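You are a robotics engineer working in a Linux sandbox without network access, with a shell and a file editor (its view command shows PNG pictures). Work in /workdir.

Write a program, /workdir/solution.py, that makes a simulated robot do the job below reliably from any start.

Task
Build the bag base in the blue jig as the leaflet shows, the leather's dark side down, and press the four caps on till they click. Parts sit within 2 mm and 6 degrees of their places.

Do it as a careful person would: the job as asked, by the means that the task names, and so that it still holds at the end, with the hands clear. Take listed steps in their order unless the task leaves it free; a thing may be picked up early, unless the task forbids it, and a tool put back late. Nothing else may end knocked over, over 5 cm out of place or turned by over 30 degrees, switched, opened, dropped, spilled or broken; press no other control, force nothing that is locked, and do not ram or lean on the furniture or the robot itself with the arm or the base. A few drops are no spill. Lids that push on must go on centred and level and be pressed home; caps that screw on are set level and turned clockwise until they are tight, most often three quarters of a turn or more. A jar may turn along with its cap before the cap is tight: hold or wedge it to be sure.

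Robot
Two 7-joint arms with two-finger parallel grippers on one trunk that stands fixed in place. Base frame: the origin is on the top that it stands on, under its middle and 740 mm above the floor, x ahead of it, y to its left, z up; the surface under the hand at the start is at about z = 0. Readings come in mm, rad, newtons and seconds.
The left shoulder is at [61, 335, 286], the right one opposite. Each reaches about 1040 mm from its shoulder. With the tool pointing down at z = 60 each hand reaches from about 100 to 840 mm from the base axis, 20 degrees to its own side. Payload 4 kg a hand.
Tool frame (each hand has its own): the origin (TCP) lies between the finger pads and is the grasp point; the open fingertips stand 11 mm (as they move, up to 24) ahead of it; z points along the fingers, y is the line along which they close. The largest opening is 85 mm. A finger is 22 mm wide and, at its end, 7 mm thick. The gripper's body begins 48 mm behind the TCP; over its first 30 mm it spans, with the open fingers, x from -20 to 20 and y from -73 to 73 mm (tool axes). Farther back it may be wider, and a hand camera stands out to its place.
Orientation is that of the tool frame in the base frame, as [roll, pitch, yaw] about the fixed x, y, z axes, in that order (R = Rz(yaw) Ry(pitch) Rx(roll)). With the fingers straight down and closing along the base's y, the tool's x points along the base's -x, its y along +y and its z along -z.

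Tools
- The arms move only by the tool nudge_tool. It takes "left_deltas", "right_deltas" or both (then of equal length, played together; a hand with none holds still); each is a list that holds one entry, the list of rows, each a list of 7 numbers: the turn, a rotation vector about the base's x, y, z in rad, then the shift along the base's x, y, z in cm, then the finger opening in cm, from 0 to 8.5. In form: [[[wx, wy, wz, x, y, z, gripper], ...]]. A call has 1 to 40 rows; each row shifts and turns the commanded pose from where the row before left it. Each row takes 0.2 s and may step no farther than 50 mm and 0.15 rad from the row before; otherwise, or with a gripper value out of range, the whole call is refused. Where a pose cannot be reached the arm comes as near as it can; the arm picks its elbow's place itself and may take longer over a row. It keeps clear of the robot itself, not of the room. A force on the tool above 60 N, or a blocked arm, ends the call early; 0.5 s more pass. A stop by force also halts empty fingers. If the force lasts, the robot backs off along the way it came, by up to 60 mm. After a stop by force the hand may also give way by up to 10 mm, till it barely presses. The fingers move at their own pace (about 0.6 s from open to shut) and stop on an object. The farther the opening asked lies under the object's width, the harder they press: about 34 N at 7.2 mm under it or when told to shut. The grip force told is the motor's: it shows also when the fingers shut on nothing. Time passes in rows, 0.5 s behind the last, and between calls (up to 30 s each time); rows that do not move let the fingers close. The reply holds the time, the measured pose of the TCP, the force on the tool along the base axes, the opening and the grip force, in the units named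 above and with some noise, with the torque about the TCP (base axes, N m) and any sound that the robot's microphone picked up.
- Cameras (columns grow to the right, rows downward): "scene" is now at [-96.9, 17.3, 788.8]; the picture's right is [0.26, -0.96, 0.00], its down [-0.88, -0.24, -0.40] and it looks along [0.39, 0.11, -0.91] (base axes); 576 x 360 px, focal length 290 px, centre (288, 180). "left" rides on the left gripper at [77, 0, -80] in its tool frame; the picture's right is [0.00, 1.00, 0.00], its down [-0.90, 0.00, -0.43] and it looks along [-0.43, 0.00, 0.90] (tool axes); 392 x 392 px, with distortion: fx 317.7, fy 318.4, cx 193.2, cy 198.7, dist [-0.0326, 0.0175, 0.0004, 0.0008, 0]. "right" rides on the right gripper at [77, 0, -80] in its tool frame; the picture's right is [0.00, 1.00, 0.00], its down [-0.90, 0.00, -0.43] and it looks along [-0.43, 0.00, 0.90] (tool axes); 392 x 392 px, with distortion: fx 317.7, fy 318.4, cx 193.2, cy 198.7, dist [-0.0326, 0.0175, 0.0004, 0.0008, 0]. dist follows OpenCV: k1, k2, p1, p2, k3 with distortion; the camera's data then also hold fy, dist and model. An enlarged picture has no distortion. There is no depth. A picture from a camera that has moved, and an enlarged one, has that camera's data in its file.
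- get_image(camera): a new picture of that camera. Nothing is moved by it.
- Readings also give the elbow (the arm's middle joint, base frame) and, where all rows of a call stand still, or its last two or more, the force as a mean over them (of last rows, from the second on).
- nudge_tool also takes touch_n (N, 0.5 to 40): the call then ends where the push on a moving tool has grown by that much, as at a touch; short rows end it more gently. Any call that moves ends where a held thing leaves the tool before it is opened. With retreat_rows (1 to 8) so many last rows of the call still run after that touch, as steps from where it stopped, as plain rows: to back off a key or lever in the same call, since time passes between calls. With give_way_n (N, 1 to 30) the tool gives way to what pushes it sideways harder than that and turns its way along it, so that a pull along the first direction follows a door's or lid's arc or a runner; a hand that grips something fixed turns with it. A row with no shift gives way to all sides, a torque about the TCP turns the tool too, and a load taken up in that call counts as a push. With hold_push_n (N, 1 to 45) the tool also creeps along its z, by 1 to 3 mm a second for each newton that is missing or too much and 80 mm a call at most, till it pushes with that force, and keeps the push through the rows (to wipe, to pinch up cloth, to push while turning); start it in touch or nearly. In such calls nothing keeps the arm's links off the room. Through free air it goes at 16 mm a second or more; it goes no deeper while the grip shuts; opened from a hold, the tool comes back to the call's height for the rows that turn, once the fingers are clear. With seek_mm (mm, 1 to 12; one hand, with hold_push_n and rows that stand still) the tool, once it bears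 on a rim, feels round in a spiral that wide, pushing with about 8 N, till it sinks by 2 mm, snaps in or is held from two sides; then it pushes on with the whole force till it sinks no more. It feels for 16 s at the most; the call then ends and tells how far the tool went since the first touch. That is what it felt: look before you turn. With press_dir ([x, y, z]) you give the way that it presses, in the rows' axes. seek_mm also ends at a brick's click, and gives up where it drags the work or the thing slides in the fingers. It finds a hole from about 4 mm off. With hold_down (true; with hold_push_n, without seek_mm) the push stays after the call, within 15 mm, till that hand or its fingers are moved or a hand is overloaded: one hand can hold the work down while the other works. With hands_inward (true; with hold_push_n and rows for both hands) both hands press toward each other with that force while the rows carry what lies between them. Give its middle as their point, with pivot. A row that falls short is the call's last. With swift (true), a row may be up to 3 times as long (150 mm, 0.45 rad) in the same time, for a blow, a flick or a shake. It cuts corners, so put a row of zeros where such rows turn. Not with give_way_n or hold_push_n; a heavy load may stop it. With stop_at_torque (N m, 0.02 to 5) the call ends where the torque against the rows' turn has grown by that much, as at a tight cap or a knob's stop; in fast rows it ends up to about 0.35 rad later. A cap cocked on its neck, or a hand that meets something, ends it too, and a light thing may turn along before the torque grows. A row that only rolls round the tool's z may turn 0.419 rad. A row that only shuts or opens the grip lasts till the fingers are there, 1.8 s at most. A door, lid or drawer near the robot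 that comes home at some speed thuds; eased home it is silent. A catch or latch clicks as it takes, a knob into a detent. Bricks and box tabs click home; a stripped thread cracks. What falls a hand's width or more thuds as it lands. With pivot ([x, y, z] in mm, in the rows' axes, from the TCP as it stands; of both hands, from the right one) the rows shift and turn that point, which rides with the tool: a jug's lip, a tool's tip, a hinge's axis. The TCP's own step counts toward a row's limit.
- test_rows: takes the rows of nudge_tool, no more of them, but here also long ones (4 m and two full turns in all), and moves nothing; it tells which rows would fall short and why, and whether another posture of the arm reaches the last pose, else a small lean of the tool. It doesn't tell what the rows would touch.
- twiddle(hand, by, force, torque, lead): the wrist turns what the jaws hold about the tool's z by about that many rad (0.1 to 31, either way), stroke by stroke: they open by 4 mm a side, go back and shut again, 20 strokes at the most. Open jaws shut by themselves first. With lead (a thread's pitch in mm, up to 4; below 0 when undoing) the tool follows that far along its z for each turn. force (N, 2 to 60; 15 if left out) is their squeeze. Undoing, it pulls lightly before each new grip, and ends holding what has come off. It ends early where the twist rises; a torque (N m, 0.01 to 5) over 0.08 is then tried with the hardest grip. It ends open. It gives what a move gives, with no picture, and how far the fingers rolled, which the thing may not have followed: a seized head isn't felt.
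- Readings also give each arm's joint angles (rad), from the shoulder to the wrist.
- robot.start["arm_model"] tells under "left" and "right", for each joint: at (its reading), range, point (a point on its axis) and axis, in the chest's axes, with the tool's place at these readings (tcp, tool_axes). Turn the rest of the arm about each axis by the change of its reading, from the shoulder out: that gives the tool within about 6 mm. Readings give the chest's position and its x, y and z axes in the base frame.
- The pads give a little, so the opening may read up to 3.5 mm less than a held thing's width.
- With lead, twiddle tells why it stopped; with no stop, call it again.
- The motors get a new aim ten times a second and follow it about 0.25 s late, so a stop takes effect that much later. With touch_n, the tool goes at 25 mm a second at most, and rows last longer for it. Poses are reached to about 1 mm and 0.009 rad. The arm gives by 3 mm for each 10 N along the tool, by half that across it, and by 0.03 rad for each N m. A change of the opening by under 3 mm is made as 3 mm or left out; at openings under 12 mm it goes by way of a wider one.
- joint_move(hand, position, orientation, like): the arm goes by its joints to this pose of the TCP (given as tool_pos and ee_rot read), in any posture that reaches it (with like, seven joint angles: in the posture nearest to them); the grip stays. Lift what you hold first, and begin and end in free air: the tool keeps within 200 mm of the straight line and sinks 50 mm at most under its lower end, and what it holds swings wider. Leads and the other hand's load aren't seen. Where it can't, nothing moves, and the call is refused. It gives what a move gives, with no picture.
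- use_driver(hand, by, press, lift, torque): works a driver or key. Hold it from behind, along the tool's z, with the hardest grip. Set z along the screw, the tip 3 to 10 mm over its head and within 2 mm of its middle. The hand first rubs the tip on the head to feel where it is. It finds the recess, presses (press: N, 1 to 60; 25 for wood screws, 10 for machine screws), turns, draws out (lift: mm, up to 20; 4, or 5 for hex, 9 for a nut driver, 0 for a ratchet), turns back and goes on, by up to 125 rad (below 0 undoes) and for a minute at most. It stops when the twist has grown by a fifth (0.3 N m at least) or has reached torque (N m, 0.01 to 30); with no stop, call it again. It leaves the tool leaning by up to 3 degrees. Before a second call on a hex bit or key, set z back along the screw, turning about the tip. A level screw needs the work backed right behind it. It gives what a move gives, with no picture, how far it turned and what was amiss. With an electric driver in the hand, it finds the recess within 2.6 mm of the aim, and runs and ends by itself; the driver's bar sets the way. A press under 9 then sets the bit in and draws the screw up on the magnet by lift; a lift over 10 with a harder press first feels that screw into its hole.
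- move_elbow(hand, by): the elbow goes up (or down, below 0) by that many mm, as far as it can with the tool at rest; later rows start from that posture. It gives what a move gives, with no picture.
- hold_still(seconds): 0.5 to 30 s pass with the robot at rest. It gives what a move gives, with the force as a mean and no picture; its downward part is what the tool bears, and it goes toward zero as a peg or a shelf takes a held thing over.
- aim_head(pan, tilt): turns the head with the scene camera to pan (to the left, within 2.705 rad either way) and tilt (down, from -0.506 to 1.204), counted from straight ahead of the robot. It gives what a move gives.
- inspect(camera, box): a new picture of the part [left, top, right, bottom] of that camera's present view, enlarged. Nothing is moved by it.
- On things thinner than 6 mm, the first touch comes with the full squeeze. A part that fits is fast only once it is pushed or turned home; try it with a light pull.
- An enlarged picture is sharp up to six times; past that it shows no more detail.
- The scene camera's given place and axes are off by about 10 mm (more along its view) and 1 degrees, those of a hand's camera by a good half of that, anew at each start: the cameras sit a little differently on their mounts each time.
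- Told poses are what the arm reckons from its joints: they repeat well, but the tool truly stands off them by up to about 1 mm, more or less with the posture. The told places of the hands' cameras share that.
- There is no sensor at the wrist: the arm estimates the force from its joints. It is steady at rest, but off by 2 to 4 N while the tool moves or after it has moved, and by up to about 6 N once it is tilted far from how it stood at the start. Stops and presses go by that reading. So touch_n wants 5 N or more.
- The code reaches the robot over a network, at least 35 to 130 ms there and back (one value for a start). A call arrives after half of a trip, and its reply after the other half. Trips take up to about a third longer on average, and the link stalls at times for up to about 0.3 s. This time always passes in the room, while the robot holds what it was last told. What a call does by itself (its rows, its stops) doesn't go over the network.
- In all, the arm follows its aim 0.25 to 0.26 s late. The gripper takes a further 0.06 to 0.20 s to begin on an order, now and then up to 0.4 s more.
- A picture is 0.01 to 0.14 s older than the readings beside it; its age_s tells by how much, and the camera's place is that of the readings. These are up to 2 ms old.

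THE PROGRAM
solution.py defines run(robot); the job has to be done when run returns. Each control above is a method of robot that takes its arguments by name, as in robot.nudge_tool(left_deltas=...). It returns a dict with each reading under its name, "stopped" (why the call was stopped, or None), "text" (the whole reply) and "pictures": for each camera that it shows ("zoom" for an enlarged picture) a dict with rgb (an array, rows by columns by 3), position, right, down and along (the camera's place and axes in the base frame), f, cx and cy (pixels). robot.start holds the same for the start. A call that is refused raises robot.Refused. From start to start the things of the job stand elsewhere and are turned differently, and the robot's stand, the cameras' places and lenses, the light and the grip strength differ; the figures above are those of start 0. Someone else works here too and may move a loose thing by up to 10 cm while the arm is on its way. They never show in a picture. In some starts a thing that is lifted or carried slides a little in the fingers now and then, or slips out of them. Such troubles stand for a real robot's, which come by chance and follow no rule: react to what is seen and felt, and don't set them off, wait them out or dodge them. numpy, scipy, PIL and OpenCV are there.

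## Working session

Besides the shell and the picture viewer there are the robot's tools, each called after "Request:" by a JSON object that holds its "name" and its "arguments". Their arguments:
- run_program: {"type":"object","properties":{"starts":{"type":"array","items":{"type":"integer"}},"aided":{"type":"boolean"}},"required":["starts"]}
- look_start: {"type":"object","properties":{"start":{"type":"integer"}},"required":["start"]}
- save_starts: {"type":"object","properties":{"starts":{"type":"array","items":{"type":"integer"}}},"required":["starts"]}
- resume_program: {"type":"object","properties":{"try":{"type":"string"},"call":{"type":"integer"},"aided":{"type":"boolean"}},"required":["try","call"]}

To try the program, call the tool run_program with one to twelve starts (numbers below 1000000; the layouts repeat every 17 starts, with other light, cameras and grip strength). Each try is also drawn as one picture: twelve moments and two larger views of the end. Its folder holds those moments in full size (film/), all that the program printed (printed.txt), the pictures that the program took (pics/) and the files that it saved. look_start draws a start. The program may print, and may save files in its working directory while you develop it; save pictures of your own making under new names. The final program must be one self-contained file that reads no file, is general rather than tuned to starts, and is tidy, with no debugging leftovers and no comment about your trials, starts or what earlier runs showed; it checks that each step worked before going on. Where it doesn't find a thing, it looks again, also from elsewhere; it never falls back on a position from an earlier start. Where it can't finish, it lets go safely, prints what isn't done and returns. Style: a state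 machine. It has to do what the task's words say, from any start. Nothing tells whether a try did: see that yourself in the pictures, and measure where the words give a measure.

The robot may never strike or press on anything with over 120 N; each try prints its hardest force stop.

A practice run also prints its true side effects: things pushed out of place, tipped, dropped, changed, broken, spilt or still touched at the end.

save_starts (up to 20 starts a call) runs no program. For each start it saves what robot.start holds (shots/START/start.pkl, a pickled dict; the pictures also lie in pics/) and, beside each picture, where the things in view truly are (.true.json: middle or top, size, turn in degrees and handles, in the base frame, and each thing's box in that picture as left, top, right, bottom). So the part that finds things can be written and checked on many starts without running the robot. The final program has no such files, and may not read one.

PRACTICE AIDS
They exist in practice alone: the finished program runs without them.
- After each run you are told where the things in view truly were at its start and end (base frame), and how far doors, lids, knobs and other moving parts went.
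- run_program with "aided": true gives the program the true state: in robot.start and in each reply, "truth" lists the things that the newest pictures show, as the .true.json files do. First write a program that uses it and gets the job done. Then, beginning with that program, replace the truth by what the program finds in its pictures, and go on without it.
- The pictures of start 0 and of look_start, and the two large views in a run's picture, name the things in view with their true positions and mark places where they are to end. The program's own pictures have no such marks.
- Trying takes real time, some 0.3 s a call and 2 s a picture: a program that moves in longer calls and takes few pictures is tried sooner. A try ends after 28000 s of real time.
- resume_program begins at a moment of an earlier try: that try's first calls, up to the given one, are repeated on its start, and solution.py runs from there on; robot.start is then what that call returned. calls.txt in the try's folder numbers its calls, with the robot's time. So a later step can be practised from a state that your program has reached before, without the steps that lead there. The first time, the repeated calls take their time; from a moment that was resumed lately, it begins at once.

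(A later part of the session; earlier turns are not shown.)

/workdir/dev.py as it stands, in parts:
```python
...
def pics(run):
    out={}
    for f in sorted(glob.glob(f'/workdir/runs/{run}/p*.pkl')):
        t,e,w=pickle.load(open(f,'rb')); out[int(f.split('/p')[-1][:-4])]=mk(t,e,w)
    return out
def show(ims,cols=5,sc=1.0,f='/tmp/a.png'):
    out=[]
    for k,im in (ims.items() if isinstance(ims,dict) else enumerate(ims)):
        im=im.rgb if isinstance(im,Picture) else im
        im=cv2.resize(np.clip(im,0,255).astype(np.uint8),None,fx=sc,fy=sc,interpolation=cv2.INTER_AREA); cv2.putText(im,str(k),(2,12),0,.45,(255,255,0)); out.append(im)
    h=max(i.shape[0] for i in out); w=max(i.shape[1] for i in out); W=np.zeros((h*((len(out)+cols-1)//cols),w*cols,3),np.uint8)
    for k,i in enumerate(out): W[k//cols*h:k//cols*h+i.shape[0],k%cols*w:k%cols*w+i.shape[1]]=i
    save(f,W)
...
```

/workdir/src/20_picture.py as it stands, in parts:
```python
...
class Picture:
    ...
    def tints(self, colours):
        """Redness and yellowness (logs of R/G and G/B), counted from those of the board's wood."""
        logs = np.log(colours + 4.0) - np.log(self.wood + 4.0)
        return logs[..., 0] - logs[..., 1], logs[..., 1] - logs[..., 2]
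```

```bash
cd /workdir && sed -n 420,820p src/40_build.py
```

```text
    def sweep(self):
        """Look over the table from nearer, with the hands' cameras."""
        views = []
        for y, x in product((400.0, 200.0, 0.0, -200.0, -400.0), (130.0, 340.0)):
            tile = np.array([x, y, 14.0])
            ways = [(arm, arm.view(tile, yaw, 300.0)) for arm in self.arms for yaw in np.arange(4) * np.pi / 2]
            with suppress(Setback):
                view, = self.choose([(0.0, arm, [view]) for arm, view in ways if view[0] < 350])
                self.arm.gap = 85.0
                self.arm.travel(view)
                views.append((self.arm.look(), tile))
        if views:
            self.note_loose_parts(views, 135.0)
        return self.seek

    def inspect(self):
        """Look at the jig from close by and note what is properly in it, and what strays on it."""
        arm = self.arm
        view, = self.choose([(cost + 3 * abs(turn), arm, [arm.view(self.jig.p + 15 * heading(yaw), yaw + turn, 200.0)])
                             for cost, yaw in self.jig_yaws(True) for turn in (0.0, 0.4, -0.4)])
        arm.gap = 85.0
        arm.travel(view)
        picture = arm.look(self.jig.outer(PATTERN * [1.8, 4, 1]))
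        jig = find_slab([picture], "jig", at_height(self.jig.p, 24.0), 150.0)
        if jig is None or level_distance(jig.p, self.jig.p) > 20:
            raise Setback("the jig is not where it was seen")
        self.take_jig(jig)
        self.sighted = False
        if not any(self.caps):
            seen = [kind for kind in PANELS if share(picture, kind, self.over_jig(36.0), PANEL_SIZE / 2) > 0.08]
            self.layers = list(PANELS).index(seen[-1]) + 1 if seen else 0
            if seen and not self.seated(picture):
                self.layers -= 1
                kind = seen[-1]
                self.sightings[kind] = [find_slab([picture], kind, self.jig.p, 200.0) or self.jig]
                return partial(self.seek_panel, kind)
        if self.layers == 0:
            heads = map(Frame.level, self.places(HEAD_TOP))
            self.feet = [filled and share(picture, "foot", head, 5) > 0.4 and locate(picture, head, HEAD, 5)[1] > 0.5
                         for filled, head in zip(self.feet, heads)]
        if self.wanted == "cap":
            for k, crown in enumerate(self.places(CAP_HOME)):
                if share(picture, "lining", Frame.level(crown), 4) > 0.3:
                    self.caps[k] = False
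                elif not self.caps[k] and self.stuck % 3 != 2:
                    return partial(self.press, k)
            if all(self.caps):
                return self.finish
        if self.wanted not in PANELS:
            self.note_strays(picture)
        return self.seek if self.sightings[self.wanted] and self.stuck % 4 != 3 else self.sweep

    def seated(self, picture):
        """Whether the uppermost panel lies flat over the four pins."""
        flat = self.over_jig(STACK_TOPS[self.layers])
        panel, _ = locate(picture, flat, PANEL, 7, "xyw")
        panel, support = fit([picture], panel, PANEL, "xyzvw")
        if not all(self.feet) or support < 0.5 or np.any(np.abs(panel.outer(PATTERN) - flat.outer(PATTERN)) > (5, 5, 3)):
            return False
        self.take_jig(panel)
        return True

    def note_strays(self, picture):
        """Add the wanted feet or caps that lie loose on the jig to the sightings."""
        kind, z = self.wanted, STACK_TOPS[self.layers] + 3
        fitted = [place for place, filled in zip(self.places(z), self.feet) if filled]
        spots = [(score, point) for score, point in find_small(picture, kind, at_height(self.jig.p, z), 130.0)
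                 if np.all(np.abs(self.jig.inner(point)[:2]) < JIG_SIZE / 2 - (3, 10))
                 and all(level_distance(point, place) > 11 for place in fitted)]
        strays = self.ranked(kind, [spot for spot in spots if spot[0] > 0.6])
        others = self.sightings[kind]
        self.sightings[kind] = others + strays if self.stuck % 3 == 2 else strays + others

    # -- states: fetching

    def seek(self):
        """Go for the next part."""
        kind = self.wanted
        if not self.sightings[kind]:
            raise Setback(f"no {kind} is in sight")
        return partial(self.sight_pins if kind in PANELS else self.seek_small, kind)

    def seek_small(self, kind):
        """Measure a foot or a cap from two places above it."""
        rough, options = self.sightings[kind].pop(0), []
        self.in_vain.append((kind, rough.p))
        for arm in self.arms:
            arm.gap = 40.0
            for cost, grasp in self.small_grasps(arm, kind, rough):
                steps = ((0.0, 60 * min(1 + grasp[4], 1) * heading(grasp[3])),
                         *((0.5, 55 * heading(grasp[3] + side)) for side in (1.5, -1.5)))
                options += [(cost + more, arm, [pose(rough.p + UP * 80 + step, *grasp[3:]),
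                                                pose(rough.p + UP * 48, *grasp[3:]), grasp]) for more, step in steps]
        first, second, _ = self.choose(options)
        arm = self.arm
        arm.travel(first)
        pictures = [arm.look(around(rough.p, 32))]
        spots = find_small(pictures[0], kind, rough.p, 60.0)
        if not spots:
            raise Setback(f"the {kind} is not where it was seen")
        near = max(spots, key=lambda spot: spot[0] - level_distance(spot[1], rough.p) / 30)[1]
        arm.travel(pose(near + UP * 48, *second[3:]))
        pictures.append(arm.look(around(near, 24)))
        part = measure_foot(pictures, near) if kind == "foot" else measure_cap(pictures, near)
        if part is None:
            raise Setback(f"the {kind} could not be measured")
        if kind == "cap" and np.linalg.norm((self.places(CAP_HOME) - part.p) / (3, 3, 2), axis=1).min() < 1:
            raise Setback("that cap is on its pin already")
        self.in_vain.pop()
        if self.balked_at(part) and all(level_distance(part.p, place) > 6 for place in self.places(0.0)):
            return partial(self.shove, self.small_strokes(part))
        fitting = self.fit_foot if kind == "foot" else self.fit_cap
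        return partial(self.grasp, kind, part, self.small_grasps, fitting if part.tilt < UPRIGHT else self.set_down)

    def panel_view(self, kind, rough):
        """A pose to look at this panel from, for an arm that can also take it."""
        options = []
        for arm in self.arms:
            arm.gap = 85.0
            for (cost, grasp), shift in product(self.panel_grasps(arm, kind, rough), (0.0, 35.0)):
                options.append((cost + shift / 100, arm, [arm.view(rough.p + [shift, 0, 0], grasp[3], 215.0), grasp]))
        return self.choose(options)[0]

    def sight_pins(self, kind):
        """Measure where the pins stand, with the arm that is to bring the next panel."""
        self.panel_view(kind, self.sightings[kind][0])
        arm, top = self.arm, STACK_TOPS[self.layers]
        ends = self.places(top).reshape(2, 2, 3).mean(axis=1)
        views = self.choose([(cost, arm, [pose(end + UP * 70, yaw) for end in ends])
                             for cost, yaw in self.jig_yaws(False)])
        pictures = []
        for end, view in zip(ends, views):
            arm.travel(view)
            pictures.append(arm.look(around(end, 36)))
        if self.layers == 0:
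            found = [locate(pictures[k // 2], Frame.level(place), HEAD, 7) for k, place in enumerate(self.places(top))]
            heads = np.array([head.p for head, _ in found])
            stack = pattern_frame(heads)
            support = min(support for _, support in found) * (np.abs(stack.outer(PATTERN) - heads).max() < 1.5)
        else:
            stack, _ = match(pictures[0], self.over_jig(top), PANEL, 7)
            stack, support = fit(pictures, stack, PANEL, "xyw", widths=(2.5, 1.2, 0.6))
        if support < 0.5:
            raise Setback("the pins are not where they were seen")
        self.take_jig(stack)
        self.sighted = True
        return partial(self.seek_panel, kind)

    def seek_panel(self, kind):
        """Measure a panel, and see whether it can be taken as it lies."""
        rough = self.sightings[kind].pop(0)
        view = self.panel_view(kind, rough)
        self.arm.travel(view)
        picture = self.arm.look()
        slab = find_slab([picture], kind, rough.p, 150.0)
        part = slab and measure_panel(picture, kind, slab)
        if part is None:
            raise Setback(f"the {kind} is not where it was seen")
        if part.tilt < 0.04:
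            part = Frame.level(part.p, part.yaw)
        hemmed_in = min(cost for cost, _ in self.panel_grasps(self.arm, kind, part)) > BLOCKED
        if hemmed_in or abs(part.R[2, 1]) > 0.2 or (self.balked_at(part) and not on_rack(part)):
            return partial(self.shove, self.panel_strokes(part))
        if not (self.sighted and on_rack(part)):
            return partial(self.grasp, kind, part, self.panel_grasps, self.set_down)
        dark, light = (share(picture, side, part, PANEL_SIZE / 3) for side in ("dark side", "light side"))
        if kind == "leather" and dark > light:
            return partial(self.grasp, kind, part, self.passing_grasps, self.turn_over)
        return partial(self.grasp, kind, part, self.panel_grasps, self.fit_panel)

    def shove(self, strokes):
        """With the edge of the closed fingertips, push a part clear of what hems it in."""
        points, boxes = hand_points(0.0), self.boxes()
        options = []
        for (cost, (start, end)), arm, turn in product(strokes, self.arms, (0.0, np.pi)):
            yaw = arm.wound(start, np.arctan2(end[1] - start[1], end[0] - start[0]) + turn)
            path = [pose(start, yaw), pose(end, yaw)]
            cramped = sum(max(0.0, 6 - clearance(hand_frame(raised(hand, 6)).outer(points), boxes)) for hand in path)
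            options.append((cost + cramped, arm, [raised(path[0], 35), *path]))
        above, start, end = self.choose(options)
        arm, self.balked = self.arm, None
        arm.gap = 0.0
        arm.travel(above)
        if arm.lower(start[2], step=1.5):
            arm.move(raised(arm.aim, 0.8))
        arm.feel(pose(at_height(end, arm.aim[2]), end[3]), 7.0, 1.5)
        arm.move(arm.aim - 5 * unit(end - start), step=5.0)
        arm.rise(TRAVEL_HEIGHT + 10)
        self.stuck += 1
        return self.survey

    def grasp(self, kind, part, ways, then):
        """Take the measured part in one of these ways, and lift it."""
        shape, self.balked = shape_of(kind), part
        height = max(17.0 if kind == "foot" else 12.0, JIG_TOP - part.p[2] + 12)
        self.arm.gap = OPENINGS[shape]
        above, grasp = self.choose([(cost + 4 * (arm is not self.arm), arm, [raised(grasp, height), grasp])
                                    for arm in self.arms for cost, grasp in ways(arm, kind, part)])
        arm = self.arm
        arm.gap = OPENINGS[shape]
        arm.travel(above)
        arm.settle(above, 0.5)
        if arm.lower(arm.aim[2] - height):
            if arm.pose[2] > grasp[2] + (9.0 if kind in PANELS else 2.5):
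                raise Setback(f"the fingers met something beside the {kind}")
            arm.move(raised(arm.aim, 0.8))
        arm.grip(SQUEEZES[shape])
        if not self.grips(kind):
            raise Setback(f"the fingers missed the {kind}")
        self.held, self.balked = Held(kind, arm.frame.inverse().times(part)), None
        self.held.centre()
        arm.move(raised(arm.aim, 12.0), step=6.0)
        return then

    def turn_over(self):
        """Hold the panel on end and pass it to the other hand, which takes it from its other face."""
        giver, given = self.arm, self.held
        taker, = (arm for arm in self.arms if arm is not giver)
        taken = Held(given.kind, given.frame.moved([PASSING_OFFSET, 0, 0, 0, 0, 0]))
        ways = {arm: [held.carried_to(MEETING + [0, arm.side * away, 0], arm.wound(MEETING, -arm.side * np.pi / 2), pitch)
                      for away, pitch in ((130.0, -PASSING_LEAN), (50.0, -np.pi / 2), (PANELS[held.kind] / 2, -np.pi / 2))]
                for arm, held in ((giver, given), (taker, taken))}
        giver.rise(MEETING[2] - 50)
        giver.travel(*ways[giver])
        try:
            taker.gap = 76.0
            taker.travel(*ways[taker][:2])
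            taker.settle(ways[taker][1], 0.5)
            taker.move(ways[taker][2], step=8.0)
            taker.grip(SQUEEZES["panel"])
            if abs(taker.opening - WIDTHS["panel"]) < 2.5:
                self.arm, self.held = taker, taken
        finally:
            empty = giver if self.held is taken else taker
            empty.grip(76.0)
            for arm in (empty, self.arm):
                arm.move(*ways[arm][1::-1])
        return self.set_down

    def set_down(self):
        """Put the held part down, to be taken anew."""
        arm, kind = self.arm, self.held.kind
        ways = self.rack_landings() if kind in PANELS else self.board_landings()
        *path, down = self.choose([(cost, arm, path) for cost, path in ways])
        arm.travel(*path)
        arm.move(raised(down, 16))
        if not arm.lower(down[2] - 14, step=1.5):
            raise Setback(f"nothing was felt under the {kind}")
        self.sightings[kind].insert(0, Frame.level(at_height(self.part.p, 24.0 if kind in PANELS else 14.0), down[3]))
        self.let_go(max(OPENINGS[shape_of(kind)], 28.0))
        if kind in PANELS:
            return self.inspect
        arm.travel(path[0])
        return self.seek

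    # -- states: fitting

    def fit_foot(self):
        """Stand the held foot in the next empty pocket."""
        arm, k = self.arm, self.feet.index(False)
        place = self.places(JIG_TOP)[k]
        picture, yaw = self.look_from_above(place, 20)
        pocket, support = locate_circle(picture, place, POCKET, 10)
        if support < 0.6:
            raise Setback("the pocket is not where it was seen")
        arm.travel(self.hover(pocket.p, yaw, 9))
        short = JIG_TOP - POCKET_FLOOR - self.insert(pocket.p, yaw, 6, JIG_TOP - POCKET_FLOOR)
        if short > 1.5 and not arm.feel_way_in():
            return self.missed()
        self.let_go(OPENINGS["foot"])
        self.feet[k], self.stuck = True, 0
        return self.inspect

    def fit_panel(self):
        """Lay the held panel over the four pins."""
        arm, held, top = self.arm, self.held, STACK_TOPS[self.layers]
        mouth, height = at_height(self.jig.p, PIN_TOP), PIN_TOP + (70.0 if held.misses % 2 else 20.0)
        if held.misses:
            yaw = arm.aim[3] + wrap(self.jig.yaw - arm.aim[3], np.pi)
            arm.travel(held.carried_to(at_height(mouth, height), yaw))
        else:
            path = self.choose([
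                (cost + more, arm, path) for cost, yaw in self.jig_yaws(False)
                for more, path in self.in_line(at_height(self.part.p, height), at_height(mouth, height), yaw)])
            arm.travel(*path)
            yaw = path[-1][3] + wrap(self.jig.yaw - path[-1][3], np.pi)
        picture, grip = arm.look(), held.frame.inverse().p[0]
        slid = [self.part.moved([0, 0, slide + pitch * grip, 0, pitch, 0])
                for slide, pitch in product((0, -3), (0, 0.06, -0.06, 0.14, -0.14))]
        panel, support = best_supported(fit([picture], guess, PANEL, "xyzvw") for guess in slid)
        if support < 0.55:
            raise Setback("the panel is not in the hand as it was taken")
        held.frame = arm.frame.inverse().times(panel)
        if self.insert(mouth, yaw, 3, PIN_TOP - top) < 3.5:
            return self.missed()
        self.let_go(OPENINGS["panel"])
        self.stuck = 0
        return self.inspect

    def fit_cap(self):
        """Set the held cap on the next bare pin and press it."""
        arm, k = self.arm, self.caps.index(False)
        place = self.places(PIN_TOP)[k]
        picture, yaw = self.look_from_above(place, 10)
        tip, support = locate(picture, Frame.level(place), PIN_TIP, 6)
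        if support < 0.6:
            raise Setback("the pin is not where it was seen")
        arm.travel(self.hover(tip.p, yaw, 10))
        picture = arm.look(around(self.part.p, 14))
        slid = [self.part.moved([0, 0, slide, 0, 0, 0]) for slide in (0, -2, -4)]
        cap, support = best_supported(fit([picture], guess, CROWN, "z") for guess in slid)
        if support < 0.45:
            raise Setback("the cap is not in the hand as it was taken")
        self.held.frame = arm.frame.inverse().times(cap)
        if self.insert(tip.p, yaw, 3, PIN_TOP - STACK_TOPS[-1]) < 1.8:
            return self.missed()
        arm.clicked = False
        arm.push(25.0)
        self.let_go(OPENINGS["cap"])
        self.caps[k], self.stuck = arm.clicked, 0
        return self.inspect

    def press(self, k):
        """Press the cap that sits on this pin home with the closed fingertips."""
        arm, place = self.arm, self.places(CAP_HOME)[k]
        picture, yaw = self.look_from_above(place, 16)
        crown, support = locate_circle(picture, place, CROWN, 8)
        if support > 0.5 and level_distance(crown.p, place) < 4:
            arm.gap, arm.clicked = 0.0, False
            arm.travel(pose(crown.p + UP * 12, yaw))
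            if arm.lower(CAP_HOME - 3, step=1.5) and arm.pose[2] < CAP_HOME + CAP_DOME + 3.5:
                arm.push(32.0)
            home = abs(arm.pose[2] - CAP_HOME - CAP_DOME) < 1
            arm.rise(TRAVEL_HEIGHT)
            self.caps[k] = home or arm.clicked
        if self.caps[k]:
            return self.inspect
        self.sightings["cap"].insert(0, Frame.level(at_height(crown.p, PIN_TOP)))
        return self.seek

    # -- states: after a setback, and the end

    def recover(self):
        """Get clear, and choose how to go on."""
        arm = self.arm
        arm.rest()
        if self.held and not self.grips(self.held.kind):
            self.held = None
        if not arm.parked:
            if not self.held and arm.gap < arm.opening + 2:
                arm.grip(min(arm.opening + 10, 85.0))
            with suppress(Setback):
                arm.rise(TRAVEL_HEIGHT, step=8.0)
        if not self.held:
            return self.survey
        self.held.setbacks += 1
        troubled = self.held.setbacks > 2 or self.held.misses >= len(AIM_SHIFTS) or abs(self.held.lean) > 0.6
        return self.set_down if troubled or self.held.kind in PANELS else self.find_jig

    def find_jig(self):
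        """With a part in the hand, look for the jig again from higher up."""
        arm, pictures = self.arm, []
        for x in (WORK_MIDDLE[0] + 40, WORK_MIDDLE[0] - 80):
            arm.travel(arm.view(np.array([x, self.jig.p[1], JIG_TOP]), arm.side * np.pi / 2, 300.0))
            pictures.append(arm.look())
        jig = find_slab(pictures, "jig", at_height(self.jig.p, 24.0), 250.0)
        if jig is None:
            raise Setback("the jig is not in sight")
        self.take_jig(jig)
        return self.fitting

    def finish(self):
        for arm in self.arms:
            arm.park()
        print("The bag base is built, and its four caps are pressed home.")

    def give_up(self):
        """Put down what is held, get clear, and tell what is not done."""
        for step in (self.set_down, partial(self.arm.lower, -5.0), partial(self.let_go, 85.0)):
            if self.held:
                with suppress(*self.troubles):
                    step()
        for arm in self.arms:
            with suppress(*self.troubles):
                arm.park()
        print(f"Not done: {4 - sum(self.feet)} feet, {len(PANELS) - self.layers} panels "
              f"and {4 - sum(self.caps)} caps are still to be fitted.")


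def run(robot):
    Builder(robot).run()
```

```bash
cd /workdir && cat dbg.py; cat h_drop.py; cat lv.sh; cat dev.py; cat x_stop.py; ls runs | tail -30
```

```text
# ---- debugging
import time as _time, traceback as _tb
np.set_printoptions(precision=2,suppress=True,linewidth=220)
_log=open('log.txt','w'); _N=[0,None]
def _P(*a): print(f'[{_N[0]}]',*a,file=_log,flush=True)
def _s(x):
    if isinstance(x,Frame): return f'F({x.p} yaw {np.degrees(x.yaw):.2f} tilt {np.degrees(x.tilt):.1f})'
    if isinstance(x,float): return f'{x:.2f}'
    if isinstance(x,(tuple,list)): return '('+', '.join(_s(v) for v in x[:6])+')'
    if isinstance(x,(Picture,Outline,Arm,Builder)): return ''
    return str(x)
_depth=[0]
def _wrapf(name):
    f=globals()[name]
    def g(*a,**k):
        _depth[0]+=1
        try: r=f(*a,**k)
        finally: _depth[0]-=1
        if _depth[0]==0 or name in('fit_colour','fit_brass','match_in_space'): _P('   ',name,*[v for v in a if isinstance(v,str)],'->',_s(r))
        return r
    globals()[name]=g
for _n in ('fit','locate','locate_circle','find_slab','fit_brass','match_in_space','measure_foot','measure_cap','measure_panel','best_supported','fit_colour','pattern_frame','calibrate_camera'): _wrapf(_n)
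def _wrapm(cls,name,after):
    f=getattr(cls,name)
    def g(self,*a,**k):
        n=_N[0]; r=f(self,*a,**k); _P('  ',name,*after(self,a,r,_N[0]-n)); return r
    g.__name__=name; setattr(cls,name,g)
_wrapm(Arm,'settle',lambda s,a,r,n:(n,a[0],(s.pose-a[0])*[1,1,1,1000,1000,1000]))
_wrapm(Arm,'feel',lambda s,a,r,n:(a[0][:3],r,s.pose,s.reading('wrist_force'),s.opening))
_wrapm(Arm,'grip',lambda s,a,r,n:(a,s.opening,s.reading('gripper_force')))
_wrapm(Builder,'insert',lambda s,a,r,n:(a[0],_s(r),s.held.frame.p,'part',s.part.p))
_wrapm(Builder,'choose',lambda s,a,r,n:(n,s.arm.name,r[-1]))
import pickle as _pk
_move=Arm.move
def _mv(self,*path,**k):
    try: return _move(self,*path,**k)
    except Setback as e:
        if 'short' in str(e): _P('   SHORT',path[-1],self.pose-path[-1],[l for l in self.reply['text'].split('\n') if 'short' in l or 'reach' in l])
        raise
Arm.move=_mv
_fw=Arm.feel_way_in
def _f(self):
    r=_fw(self); _P('   feel',r,self.pose,[l[:300] for l in self.reply['text'].split('\n') if 'seek' in l or 'felt' in l or 'sank' in l]); return r
Arm.feel_way_in=_f
def _enc(x,seen):
    if hasattr(x,'__func__'): return ('@method',x.__name__)
    if isinstance(x,(Frame,Arm,Camera,Held,Builder)):
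        if id(x) in seen: return ('@ref',id(x))
        seen.add(id(x)); return ('@'+type(x).__name__,id(x),{k:_enc(v,seen) for k,v in x.__dict__.items() if k not in('robot','reply','troubles')})
    if isinstance(x,dict): return {k:_enc(v,seen) for k,v in x.items() if k!='rgb'} | ({'rgb':np.zeros(np.shape(x['rgb']),np.uint8)} if 'rgb' in x else {})
    if isinstance(x,(list,tuple)): return type(x)(_enc(v,seen) for v in x)
    return x
def _dec(x,robot,seen):
    if isinstance(x,tuple) and x and isinstance(x[0],str) and x[0].startswith('@'):
        if x[0]=='@method': return getattr([o for o in seen.values() if isinstance(o,Builder)][0],x[1])
        if x[0]=='@ref': return seen[x[1]]
        o=seen[x[1]]=object.__new__(globals()[x[0][1:]]); o.__dict__.update({k:_dec(v,robot,seen) for k,v in x[2].items()})
        if x[0] in('@Arm','@Camera','@Builder'): o.robot=robot
        if x[0]=='@Builder' and 'rack' not in o.__dict__: o.rack=[Frame.level((x,o.jig.p[1]+270,24),np.pi/2) for x in (348,172,260)]; o.sighted=False
        if x[0]=='@Builder': o.__dict__.setdefault('balked',None); o.troubles=(Setback, robot.Refused, ValueError, cv2.error)
        if x[0]=='@Arm': o.reply=robot.start
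        return o
    if isinstance(x,dict): return {k:_dec(v,robot,seen) for k,v in x.items()}
    if isinstance(x,(list,tuple)): return type(x)(_dec(v,robot,seen) for v in x)
    return x
import zlib as _z, base64 as _b
_RESUME=None; _CALLS=[0]; _LIMIT=1800
_pic=Camera.picture
def _picture(self,told,points=None):
    p=_pic(self,told,points); reply=_N[1]
    _pk.dump(((p.rgb.astype(np.uint8),told.p,told.R,p.focal,p.middle),self.error,self.wood),open(f'p{_N[0]:04d}.pkl','wb'))
    if self.name!='scene' and _N[0]<0:
        t=told_camera(reply['pictures']['zoom']); _P('      told-hand',t.p-told.p,1000*Rotation.from_matrix(t.R@told.R.T).as_rotvec())
    return p
Camera.picture=_picture
def _state(name):
    f=getattr(Builder,name)
    def g(self,*a):
        _P('==',name,self.arm.name,self.arm.reply['t'],sum(self.feet),self.layers,sum(self.caps),_s(self.held.frame) if self.held else '')
        if _N[0]>60: open(f's{_N[0]:04d}.txt','w').write(_b.b64encode(_z.compress(_pk.dumps((_N[0],name,_enc((self,a),set()))))).decode())
        try: r=f(self,*a)
        except Exception as e:
            _P('!!',type(e).__name__,e)
            if not isinstance(e,Setback): _P(_tb.format_exc())
            raise
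        if name=='survey': _P({k:[f.p[:2].round().tolist() for f in v[:6]] for k,v in self.sightings.items()},len(self.bare))
        return r
    g.__name__=name; setattr(Builder,name,g)
for _n in [n for n in 'find_jig survey calibrate inspect seek grasp fit_foot fit_panel fit_cap press set_down recover finish sweep give_up drag shove turn_over seek_small seek_panel sight_pins'.split() if hasattr(Builder,n)]: _state(_n)
class _Robot:
    def __init__(s,r): s._r=r; s.start=r.start; s.Refused=r.Refused; s.truth={}
    def __getattr__(s,n):
        def g(**k):
            _CALLS[0]+=1
            if _CALLS[0]>_LIMIT: raise SystemError('call limit')
            _N[0]+=1; r=_N[1]=getattr(s._r,n)(**k)
            if r.get('stopped') and 'as much as was asked' not in r['stopped']: _P('   STOP',r['stopped'])
            if 'left_elbow' in r:
                with open('elbow.txt','a') as f: print(_N[0],*r['left_elbow'],*r['right_elbow'],*r['left_tool_pos'],*r['right_tool_pos'],*r['left_joint angles'],*r['right_joint angles'],file=f)
            for l in r['text'].split('\n'):
                if any(w in l.lower() for w in('sound','click','thud','heard')): _P('   HEARD',l[:200], [x for x in r if x not in s.start])
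            T=[(t['name'].split()[-1] if 'panel' not in t['name'] else t['name'].split()[1],*t['centre'],t['yaw'],t['tilt']) for t in r.get('truth',[]) if any(w in t['name'] for w in('foot','cap','panel','jig'))]
            new=[t for t in T if t not in s.truth]
            if new and r.get('pictures'): _P('      truth',' '.join('%s(%g,%g,%g y%g t%g)'%t for t in new)); s.truth.update({t:1 for t in new})
            return r
        return g
_run=run
MOST_SETBACKS_A_PART=8
def _go(b,state):
    b.survey,keep=(lambda: (b.__dict__.pop('survey'),state())[1]),None
    b.run()
def _first(b,state): return state
def run(robot):
    robot=_Robot(robot)
    if not _RESUME: return _run(robot)
    _N[0],name,x=_pk.loads(_z.decompress(_b.b64decode(_RESUME)))
    b,a=_dec(x,robot,{})
    for arm in b.arms: arm.rest()
    b.stuck=0
    _go(b,_first(b,partial(getattr(b,name),*a)))



MOST_SETBACKS_A_PART=10; _LIMIT=2000
_tr=Arm.travel; _H={'rng':None,'armed':False,'left':{}}
def _travel(self,target,*beyond,step=30.0):
    if _H['armed']:
        _H['armed']=False; r=_H['rng']
        poses=self.steps([*self.route(target),*beyond],8.0)
        k=int(len(poses)*r.uniform(0.05,1.0)); _P('DROP',k,len(poses),poses[k])
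        try: self.move(*[q for q in self.steps([*self.route(target),*beyond],step)[1:int(k*8/step)]],poses[k],step=step+1,slack=20.0)
        except Setback: pass
        self.grip(min(self.opening+8,85)); _H['b'].stuck=0
        raise Setback('forced drop')
    return _tr(self,target,*beyond,step=step)
Arm.travel=_travel
def _arm(name):
    f=getattr(Builder,name)
    def g(self):
        if _H['rng'] is None:
            _H['rng']=np.random.default_rng(int(abs(self.jig.p[0]*1000))); _H['b']=self; _H['left']=dict(_DROPS)
        kind=self.held.kind; n=_H['left'].get(kind,0)
        todo={'foot':4-sum(self.feet),'cap':4-sum(self.caps)}.get(kind,1)
        _H['armed']=n>0 and not self.held.misses and _H['rng'].uniform()<n/todo
        if _H['armed']: _H['left'][kind]-=1
        return f(self)
    g.__name__=name; setattr(Builder,name,g)
for _n in('fit_foot','fit_panel','fit_cap'): _arm(_n)
_DROPS=dict(foot=2,leather=1,stiffener=1,lining=1,cap=2)
#!/bin/bash
# lv.sh run from_call to_call
awk -v a=$2 -v b=${3:-99999} '{n=substr($1,2)+0} n>=a&&n<=b' runs/$1/log.txt | grep -v "choose\|fit_brass\|match_in\|pattern_frame\|find_slab" | sed 's/np\.//g;s/False_\?/F/g;s/True_\?/T/g;s/  */ /g;s/ yaw 0.00 tilt 0.0//;s/\[[TF], [TF], [TF], [TF]\]//g' | cut -c1-${W:-150}
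import glob, json, pickle, numpy as np, cv2
from PIL import Image
np.set_printoptions(precision=2,suppress=True,linewidth=200)
exec(''.join(open(f).read() for f in sorted(glob.glob('/workdir/src/[0-3]*.py'))))
def mk(t,error=np.zeros(6),wood=np.ones(3)):
    rgb,p,R,f,m=t
    return Picture(dict(rgb=rgb,f=f[0],fy=f[1],cx=m[0]+.5,cy=m[1]+.5),Frame(p,R),error,wood)
def load(f,error=np.zeros(6),wood=np.ones(3)):
    d=json.load(open(f.replace('.png','.json'))); d['rgb']=np.array(Image.open(f).convert('RGB')); return Picture(d,told_camera(d),error,wood)
def save(f,im): Image.fromarray(np.clip(im,0,255).astype(np.uint8)).save(f)

def pics(run):
    out={}
    for f in sorted(glob.glob(f'/workdir/runs/{run}/p*.pkl')):
        t,e,w=pickle.load(open(f,'rb')); out[int(f.split('/p')[-1][:-4])]=mk(t,e,w)
    return out
def show(ims,cols=5,sc=1.0,f='/tmp/a.png'):
    out=[]
    for k,im in (ims.items() if isinstance(ims,dict) else enumerate(ims)):
        im=im.rgb if isinstance(im,Picture) else im
        im=cv2.resize(np.clip(im,0,255).astype(np.uint8),None,fx=sc,fy=sc,interpolation=cv2.INTER_AREA); cv2.putText(im,str(k),(2,12),0,.45,(255,255,0)); out.append(im)
    h=max(i.shape[0] for i in out); w=max(i.shape[1] for i in out); W=np.zeros((h*((len(out)+cols-1)//cols),w*cols,3),np.uint8)
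    for k,i in enumerate(out): W[k//cols*h:k//cols*h+i.shape[0],k%cols*w:k%cols*w+i.shape[1]]=i
    save(f,W)
def draw(pic,frame,outline,col=(255,0,0),im=None):
    im=np.ascontiguousarray(np.clip(pic.rgb,0,255).astype(np.uint8)) if im is None else im
    for x,y in pic.project(frame.outer(outline.points)): cv2.circle(im,(int(round(x)),int(round(y))),1,col,-1)
    return im

def _stop(self): print('STOPPED at fit_panel',_N[0])
_stop.__name__='fit_panel'; Builder.fit_panel=_stop; _LIMIT=400
029_start3
029_start7
029_start9
030_start0
031_start0
031_start11
031_start12
031_start13
031_start15
031_start3
031_start7
031_start9
032_start9
033_start0
034_start0
035_start0
035_start13
035_start16
035_start3
035_start7
035_start9
036_start9
037_start18
037_start19
037_start21
037_start22
037_start23
037_start25
037_start27
037_start31
```

```bash
cd /workdir && W=190 ./lv.sh 037_start21 255 335 | grep -v "settle\|grip" | head -70
```

```text
[261] measure_foot -> F([ 224.21 -114.1 18. ])
[261] == grasp left 300.9 2 0 0 
[266] feel [ 224.81 -113.89 21.1 ] F [ 224.3 -113.96 21.7 -0. 0. -0.01] [0.7, -1.5, 0.2] 13.7
[268] == fit_foot left 310.8 2 0 0 F([ 0.19 -0. 3.5 ] yaw 180.00 tilt 180.0)
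[272] locate_circle -> (F([205.33 -22.06 28. ]), 0.92)
[273] STOP stopped in row 5 (left hand): the held thing left the tool; the commanded pose is now the measured one
[273] !! Setback the left arm was stopped: stopped in row 5 (left hand): the held thing left the tool; the commanded pose is now the measured one
[273] == recover left 316.3 2 0 0 F([ 0.19 -0. 3.5 ] yaw 180.00 tilt 180.0)
[276] == survey left 319.9 2 0 0 
[286] truth foot(214,-22,40 y111 t0)
[290] {'leather': [[348.0, 326.0]], 'stiffener': [[172.0, 322.0]], 'lining': [[260.0, 326.0]], 'foot': [[86.0, -49.0]], 'cap': [[294.0, -188.0], [295.0, -289.0], [294.0, -138.0], [295.0, -23
[290] == inspect left 331.2 2 0 0 
[295] locate -> (F([205.21 128.01 32. ]), 0.90)
[295] locate -> (F([235.26 127.73 32. ]), 0.90)
[295] == seek left 344.1 2 0 0 
[295] == seek_small left 344.1 2 0 0 
[305] measure_foot -> F([ 86.17 -48.88 9. ])
[305] == grasp left 357.0 2 0 0 
[310] feel [ 87.41 -48.36 11.8 ] F [ 86.16 -49.07 11.8 2.61 -0. -0. ] [0.4, -1.4, 1.1] 14.4
[312] == fit_foot left 366.9 2 0 0 F([-0.08 -0. 2.8 ] yaw 180.00 tilt 179.9)
[317] locate_circle -> (F([215.64 -21.94 28. ]), 1.00)
[320] STOP stopped in row 3 (left hand): the force on the tool passed its limit at 60 N (the readings are from after the stop); the commanded pose is now the measured one
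[320] !! Setback the left arm was stopped: stopped in row 3 (left hand): the force on the tool passed its limit at 60 N (the readings are from after the stop); the commanded pose is now the 
[320] == recover left 379.3 2 0 0 F([-0.08 -0. 2.8 ] yaw 180.00 tilt 179.9)
[322] == find_jig left 381.4 2 0 0 F([-0.08 -0. 2.8 ] yaw 180.00 tilt 179.9)
[325] truth foot(303,-6,196 y-76 t0) foot(215,-23,40 y111 t0)
[328] truth foot(183,-6,196 y-76 t0)
[328] == fit_foot left 388.5 2 0 0 F([-0.08 -0. 2.8 ] yaw 180.00 tilt 179.9)
[332] locate_circle -> (F([216.1 -23.59 28. ]), 1.00)
[334] STOP stopped in row 3 (left hand): the force on the tool passed its limit at 63 N (the readings are from after the stop); the commanded pose is now the measured one
[334] !! Setback the left arm was stopped: stopped in row 3 (left hand): the force on the tool passed its limit at 63 N (the readings are from after the stop); the commanded pose is now the 
[334] == recover left 396.2 2 0 0 F([-0.08 -0. 2.8 ] yaw 180.00 tilt 179.9)
```

```bash
cd /workdir && python - <<'E'
from dev import *
p=pics('037_start21')
ks=[k for k in p if 262<=k<=335]
print(ks)
show({k:p[k] for k in ks[:12]},4,0.6)
E
```

```text
[272, 285, 286, 287, 288, 289, 290, 295, 302, 305, 317, 325, 328, 332]
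```

View /tmp/a.png

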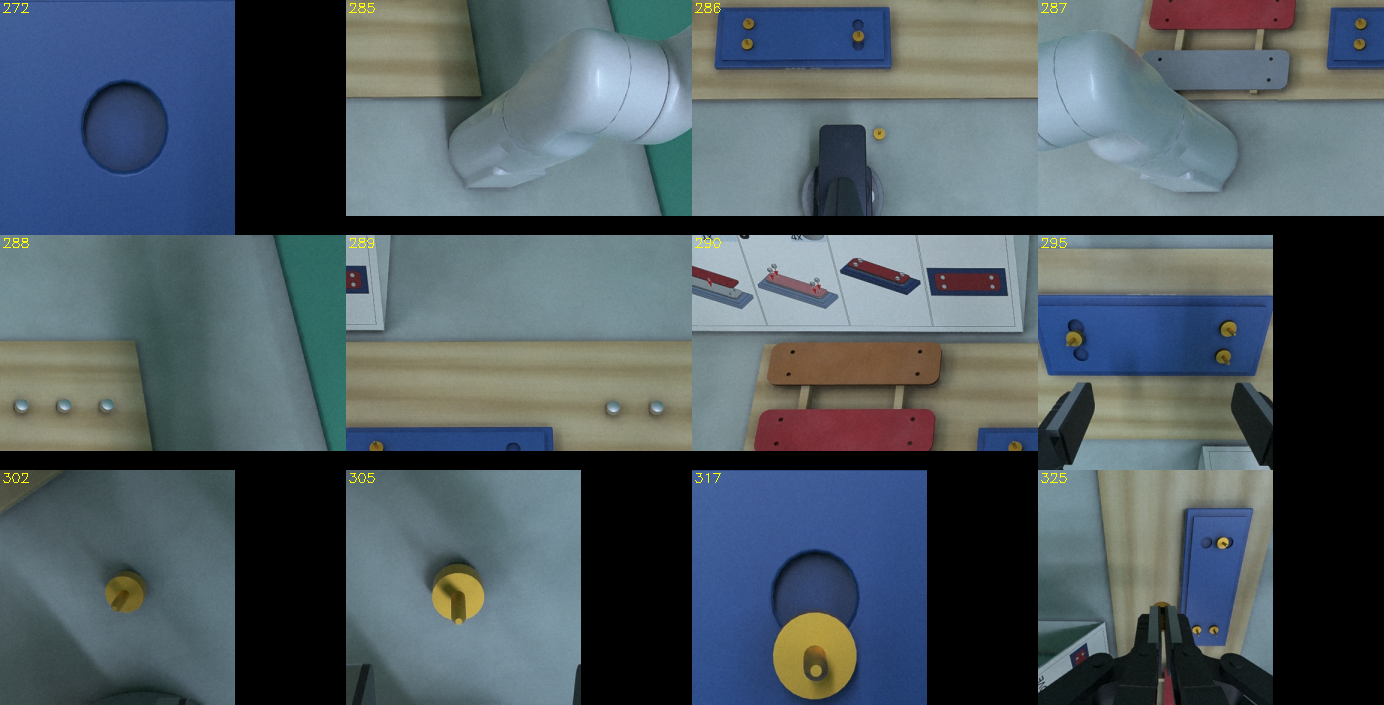

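```bash
cd /workdir && grep '!!\|DROP' runs/037_start23/log.txt | cut -c1-140; echo; grep '!!\|DROP' runs/037_start25/log.txt | cut -c1-140;  echo; grep '!!\|DROP' runs/037_start27/log.txt | cut -c1-140
```

```text
[113] DROP 6 56 [ 178.26 -226.86   70.      3.66   -0.     -0.  ]
[115] !! Setback forced drop
[148] !! Setback the foot could not be measured
[225] !! Setback the fingers missed the foot
[330] !! Setback the foot could not be measured
[364] !! Setback the foot could not be measured
[406] DROP 41 45 [290.92 -30.42  70.     0.25   0.    -0.  ]
[408] !! Setback forced drop
[486] DROP 45 50 [220.19  85.    56.14   1.57  -0.     0.  ]
[488] !! Setback forced drop
[611] DROP 41 46 [220.13  11.88  58.2   -1.57   0.2    0.  ]
[613] !! Setback forced drop
[750] DROP 22 46 [221.01 235.47  57.23  -1.57  -0.     0.  ]
[752] !! Setback forced drop
[922] DROP 33 42 [302.82  72.76  70.     0.     0.    -0.  ]
[924] !! Setback forced drop
[1006] DROP 40 41 [275.15 -24.11  70.     0.     0.01   0.  ]
[1008] !! Setback forced drop
[1049] !! Setback the fingers met something beside the cap
[1148] !! Setback the fingers met something beside the cap
[1227] !! Setback the fingers met something beside the cap
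[1383] !! Setback the fingers met something beside the cap
[1459] !! Setback the fingers met something beside the cap
[1611] !! Setback the fingers met something beside the cap
[1688] !! Setback the fingers met something beside the cap

[177] DROP 10 30 [177.14 -36.69  70.     0.52  -0.     0.  ]
[179] !! Setback forced drop
[232] !! Setback the left arm fell short
[276] DROP 9 17 [305.88 -75.9   70.    -0.33   0.     0.  ]
[278] !! Setback forced drop
[388] DROP 52 53 [219.68 -47.89  55.78   1.57   0.     0.  ]
[390] !! Setback forced drop
[449] DROP 22 46 [219.73 106.83  58.67  -1.56   0.2    0.  ]
[451] !! Setback forced drop
[499] !! Setback the fingers missed the lining
[621] DROP 23 46 [220.66 126.22  57.63  -1.57  -0.    -0.  ]
[623] !! Setback forced drop
[658] !! Setback the cap could not be measured
[702] !! Setback the pin is not where it was seen
[710] DROP 7 21 [213.17  14.2  154.73  -1.07   0.     0.  ]
[712] !! Setback forced drop
[745] !! Setback the cap could not be measured
[788] !! Setback the pin is not where it was seen
[796] DROP 15 21 [247.83  21.54 102.59  -0.41   0.     0.  ]
[798] !! Setback forced drop
[831] !! Setback the cap could not be measured
[879] !! Setback the pin is not where it was seen
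[891] !! Setback the pin is not where it was seen
[903] !! Setback the pin is not where it was seen
[933] !! Setback the pin is not where it was seen
[944] !! Setback the pin is not where it was seen
[955] !! Setback the pin is not where it was seen
[982] !! Setback the pin is not where it was seen
[993] !! Setback the pin is not where it was seen
[1004] !! Setback the pin is not where it was seen

[112] DROP 31 65 [ 306.82 -121.59   70.      0.58   -0.     -0.  ]
[114] !! Setback forced drop
[264] DROP 33 44 [258.07 -35.74  70.     1.12   0.     0.  ]
[266] !! Setback forced drop
[301] !! Setback the fingers missed the foot
[441] !! Setback the fingers missed the foot
[594] DROP 24 50 [274.12 230.52  56.46   1.57  -0.01   0.  ]
[596] !! Setback forced drop
[729] DROP 30 46 [220.4   98.77  58.46  -1.57   0.2    0.  ]
[731] !! Setback forced drop
[764] !! Setback the pins are not where they were seen
[796] !! Setback the pins are not where they were seen
[902] !! Setback the pins are not where they were seen
[935] !! Setback the pins are not where they were seen
[967] !! Setback the pins are not where they were seen
[999] !! Setback the pins are not where they were seen
[1124] !! Setback the pins are not where they were seen
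[1157] !! Setback the pins are not where they were seen
[1189] !! Setback the pins are not where they were seen
[1221] !! Setback the pins are not where they were seen
```

```bash
cd /workdir && W=200 ./lv.sh 037_start23 1008 1230 | grep -v "settle\|grip\|locate\|  fit " | head -60; python - <<'E'
from dev import *
p=pics('037_start23')
ks=[k for k in p if 140<=k<=148 or 322<=k<=330 or 356<=k<=364 or 1030<=k<=1049 or 1130<=k<=1148]
print(ks)
show({k:p[k] for k in ks[:15]},5,0.6)
E
```

```text
[1008] !! Setback forced drop
[1008] == recover right 1246.5 4 3 2 F([ 0.26 0. -5.64] yaw 180.00 tilt 179.7)
[1010] == survey right 1249.4 4 3 2 
[1019] truth cap(274,-23,13 y-68 t0)
[1025] {'leather': [], 'stiffener': [], 'lining': [], 'foot': [], 'cap': [[286.0, -238.0], [270.0, -24.0], [516.0, 259.0], [374.0, -333.0], [241.0, -336.0], [268.0, -335.0]]} 171
[1025] == inspect right 1259.6 4 3 2 
[1032] == seek right 1273.8 4 3 2 
[1032] == seek_small right 1273.8 4 3 2 
[1042] measure_cap -> F([273.57 -22.71 16.6 ])
[1042] == grasp right 1282.1 4 3 2 
[1049] feel [274.75 -23.08 11.44] T [273.53 -22.66 23. 0. 0. 0. ] [-0.3, -0.9, 0.8] 23.5
[1049] !! Setback the fingers met something beside the cap
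[1049] == recover right 1290.8 4 3 2 
[1052] == survey right 1295.1 4 3 2 
[1067] {'leather': [], 'stiffener': [], 'lining': [], 'foot': [], 'cap': [[286.0, -238.0], [270.0, -24.0], [516.0, 259.0], [374.0, -333.0], [139.0, 334.0], [266.0, -335.0]]} 174
[1067] == inspect right 1305.4 4 3 2 
[1074] == seek right 1319.1 4 3 2 
[1074] == seek_small right 1319.1 4 3 2 
[1085] measure_cap -> F([ 290.27 -236.45 22.9 ])
[1085] == grasp right 1332.1 4 3 2 
[1091] feel [ 290.6 -236.43 17.02] F [ 290.3 -236.32 17.3 -1.05 0. 0. ] [-1.3, -0.7, 2.1] 24.5
[1093] == fit_cap right 1342.4 4 3 2 F([-0.08 -0. -5.7 ] yaw 180.00 tilt 179.8)
[1098] truth cap(275,-24,73 y-30 t0)
[1102] truth cap(204,-22,62 y-30 t0)
[1102] best_supported -> (F([204.13 -21.46 65.76] yaw 0.02 tilt 0.2), 0.86)
[1107] feel [205.27 -21.04 37.32] T [204.85 -20.86 45.3 0. 0. 0. ] [-1.0, -0.1, 1.4] 14.8
[1107] insert [204.73 -21.24 47. ] 3.24 [-0.08 0. -6.06] part [204.95 -20.87 51.36]
[1108] feel [205.27 -21.04 25.3 ] T [205.15 -20.66 42.2 0. 0. 0. ] [-1.5, -0.7, 3.1] 14.8
[1111] == inspect right 1364.0 4 3 2 
[1116] truth cap(205,-21,48 y-22 t0)
[1116] == press right 1368.1 4 3 2 
[1123] HEARD heard: snap ["right joints allow a turn about the tool's z of", 'heard', 'stopped in row 10 (right hand)']
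[1123] feel [205.15 -20.7 48. ] T [205.1 -20.51 52. 0. 0. -0. ] [-1.4, -2.1, 2.7] 0.0
[1124] feel [205.15 -20.7 26.4 ] T [205.67 -19.26 52. 0. -0. 0. ] [-0.5, -2.0, 5.2] 0.0
[1125] == inspect right 1381.8 4 3 3 
[1130] truth leather(221,54,34 y-90 t0) stiffener(220,54,37 y-90 t0) lining(220,54,40 y-90 t0)
[1130] == seek right 1386.1 4 3 3 
[1130] == seek_small right 1386.1 4 3 3 
[1140] measure_cap -> F([273.72 -22.79 16.6 ])
[1140] == grasp right 1395.1 4 3 3 
[1148] feel [274.76 -23.2 11.96] T [273.65 -22.06 23. 0. 0. 0. ] [-0.9, -0.1, 0.3] 24.5
[1148] !! Setback the fingers met something beside the cap
[1148] == recover right 1405.0 4 3 3 
[1151] == survey right 1409.5 4 3 3 
[1166] {'leather': [], 'stiffener': [], 'lining': [], 'foot': [], 'cap': [[270.0, -24.0], [516.0, 259.0], [364.0, -337.0], [242.0, -336.0], [139.0, 334.0], [137.0, 228.0]]} 189
[1166] == inspect right 1420.0 4 3 3 
[1173] == seek right 1434.6 4 3 3 
[1173] == seek_small right 1434.6 4 3 3 
[1183] measure_cap -> F([273.69 -22.55 16.6 ])
[1183] == shove right 1443.6 4 3 3 
[1187] feel [273.69 -50.55 11.6 ] T [272.79 -49.7 17.1 -1.57 0. 0. ] [-1.6, -0.9, 1.5] 0.0
[1189] feel [273.69 -20.55 17.9 ] F [272.49 -20.9 17.7 -1.57 0. 0. ] [-1.8, -2.2, -0.4] 0.0
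[1191] == survey right 1462.7 4 3 3 
[1205] {'leather': [], 'stiffener': [], 'lining': [], 'foot': [], 'cap': [[270.0, -24.0], [516.0, 259.0], [374.0, -333.0], [243.0, -336.0], [139.0, 334.0], [137.0, 228.0]]} 185
[1205] == inspect right 1471.0 4 3 3 
[1212] == seek right 1485.0 4 3 3 
[1212] == seek_small right 1485.0 4 3 3 
[1221] measure_cap -> F([273.92 -22.61 16.6 ])
[1221] == grasp right 1495.4 4 3 3 
[1227] feel [274.91 -22.75 11.08] T [273.68 -22.69 23. -0. 0.01 0. ] [-1.7, -0.5, 2.6] 23.5
[145, 148, 327, 330, 361, 364, 1032, 1038, 1042, 1130, 1136, 1140]
```

View /tmp/a.png

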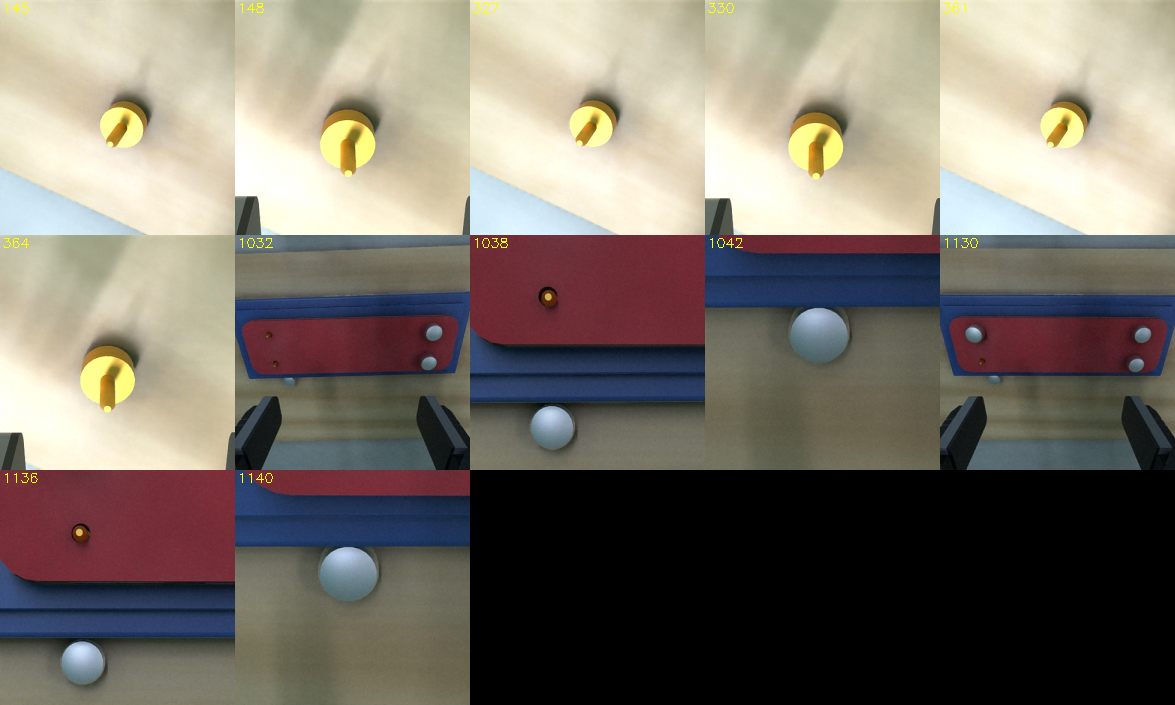

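```bash
cd /workdir && python - <<'E'
from dev import *
p=pics('037_start23')
q=p[148]; print(q.wood)
for xy in [(160,235),(215,240),(190,195),(190,260),(100,340),(300,300),(60,200)]:
    c=q.rgb[xy[1]-2:xy[1]+3,xy[0]-2:xy[0]+3].mean((0,1)); print(xy,c,np.array(q.tints(c)))
ims={}
for run,a,b in (('037_start25',623,660),('037_start27',731,764),('037_start18',600,700)):
    p=pics(run)
    for k in p:
        if a<=k<=b and p[k].rgb.shape[1]==392: ims[f'{run[-2:]}_{k}']=p[k]
print(list(ims))
show(dict(list(ims.items())[:12]),4,0.8)
E
```

```text
[198.9  188.5  154.43]
(160, 235) [255.   254.96 150.32] [-0.05  0.32]
(215, 240) [254.6  254.52 127.64] [-0.05  0.48]
(190, 195) [148.68 112.56  37.08] [0.22 0.85]
(190, 260) [163.44 124.72  34.92] [0.21 1.  ]
(100, 340) [254.8  254.8  245.28] [-0.05 -0.16]
(300, 300) [211.68 196.12 162.52] [ 0.02 -0.01]
(60, 200) [237.64 221.68 194.16] [ 0.02 -0.06]
['25_646', '25_651', '25_655', '25_658', '27_755', '27_760', '27_764', '18_623', '18_645', '18_667', '18_689']
```

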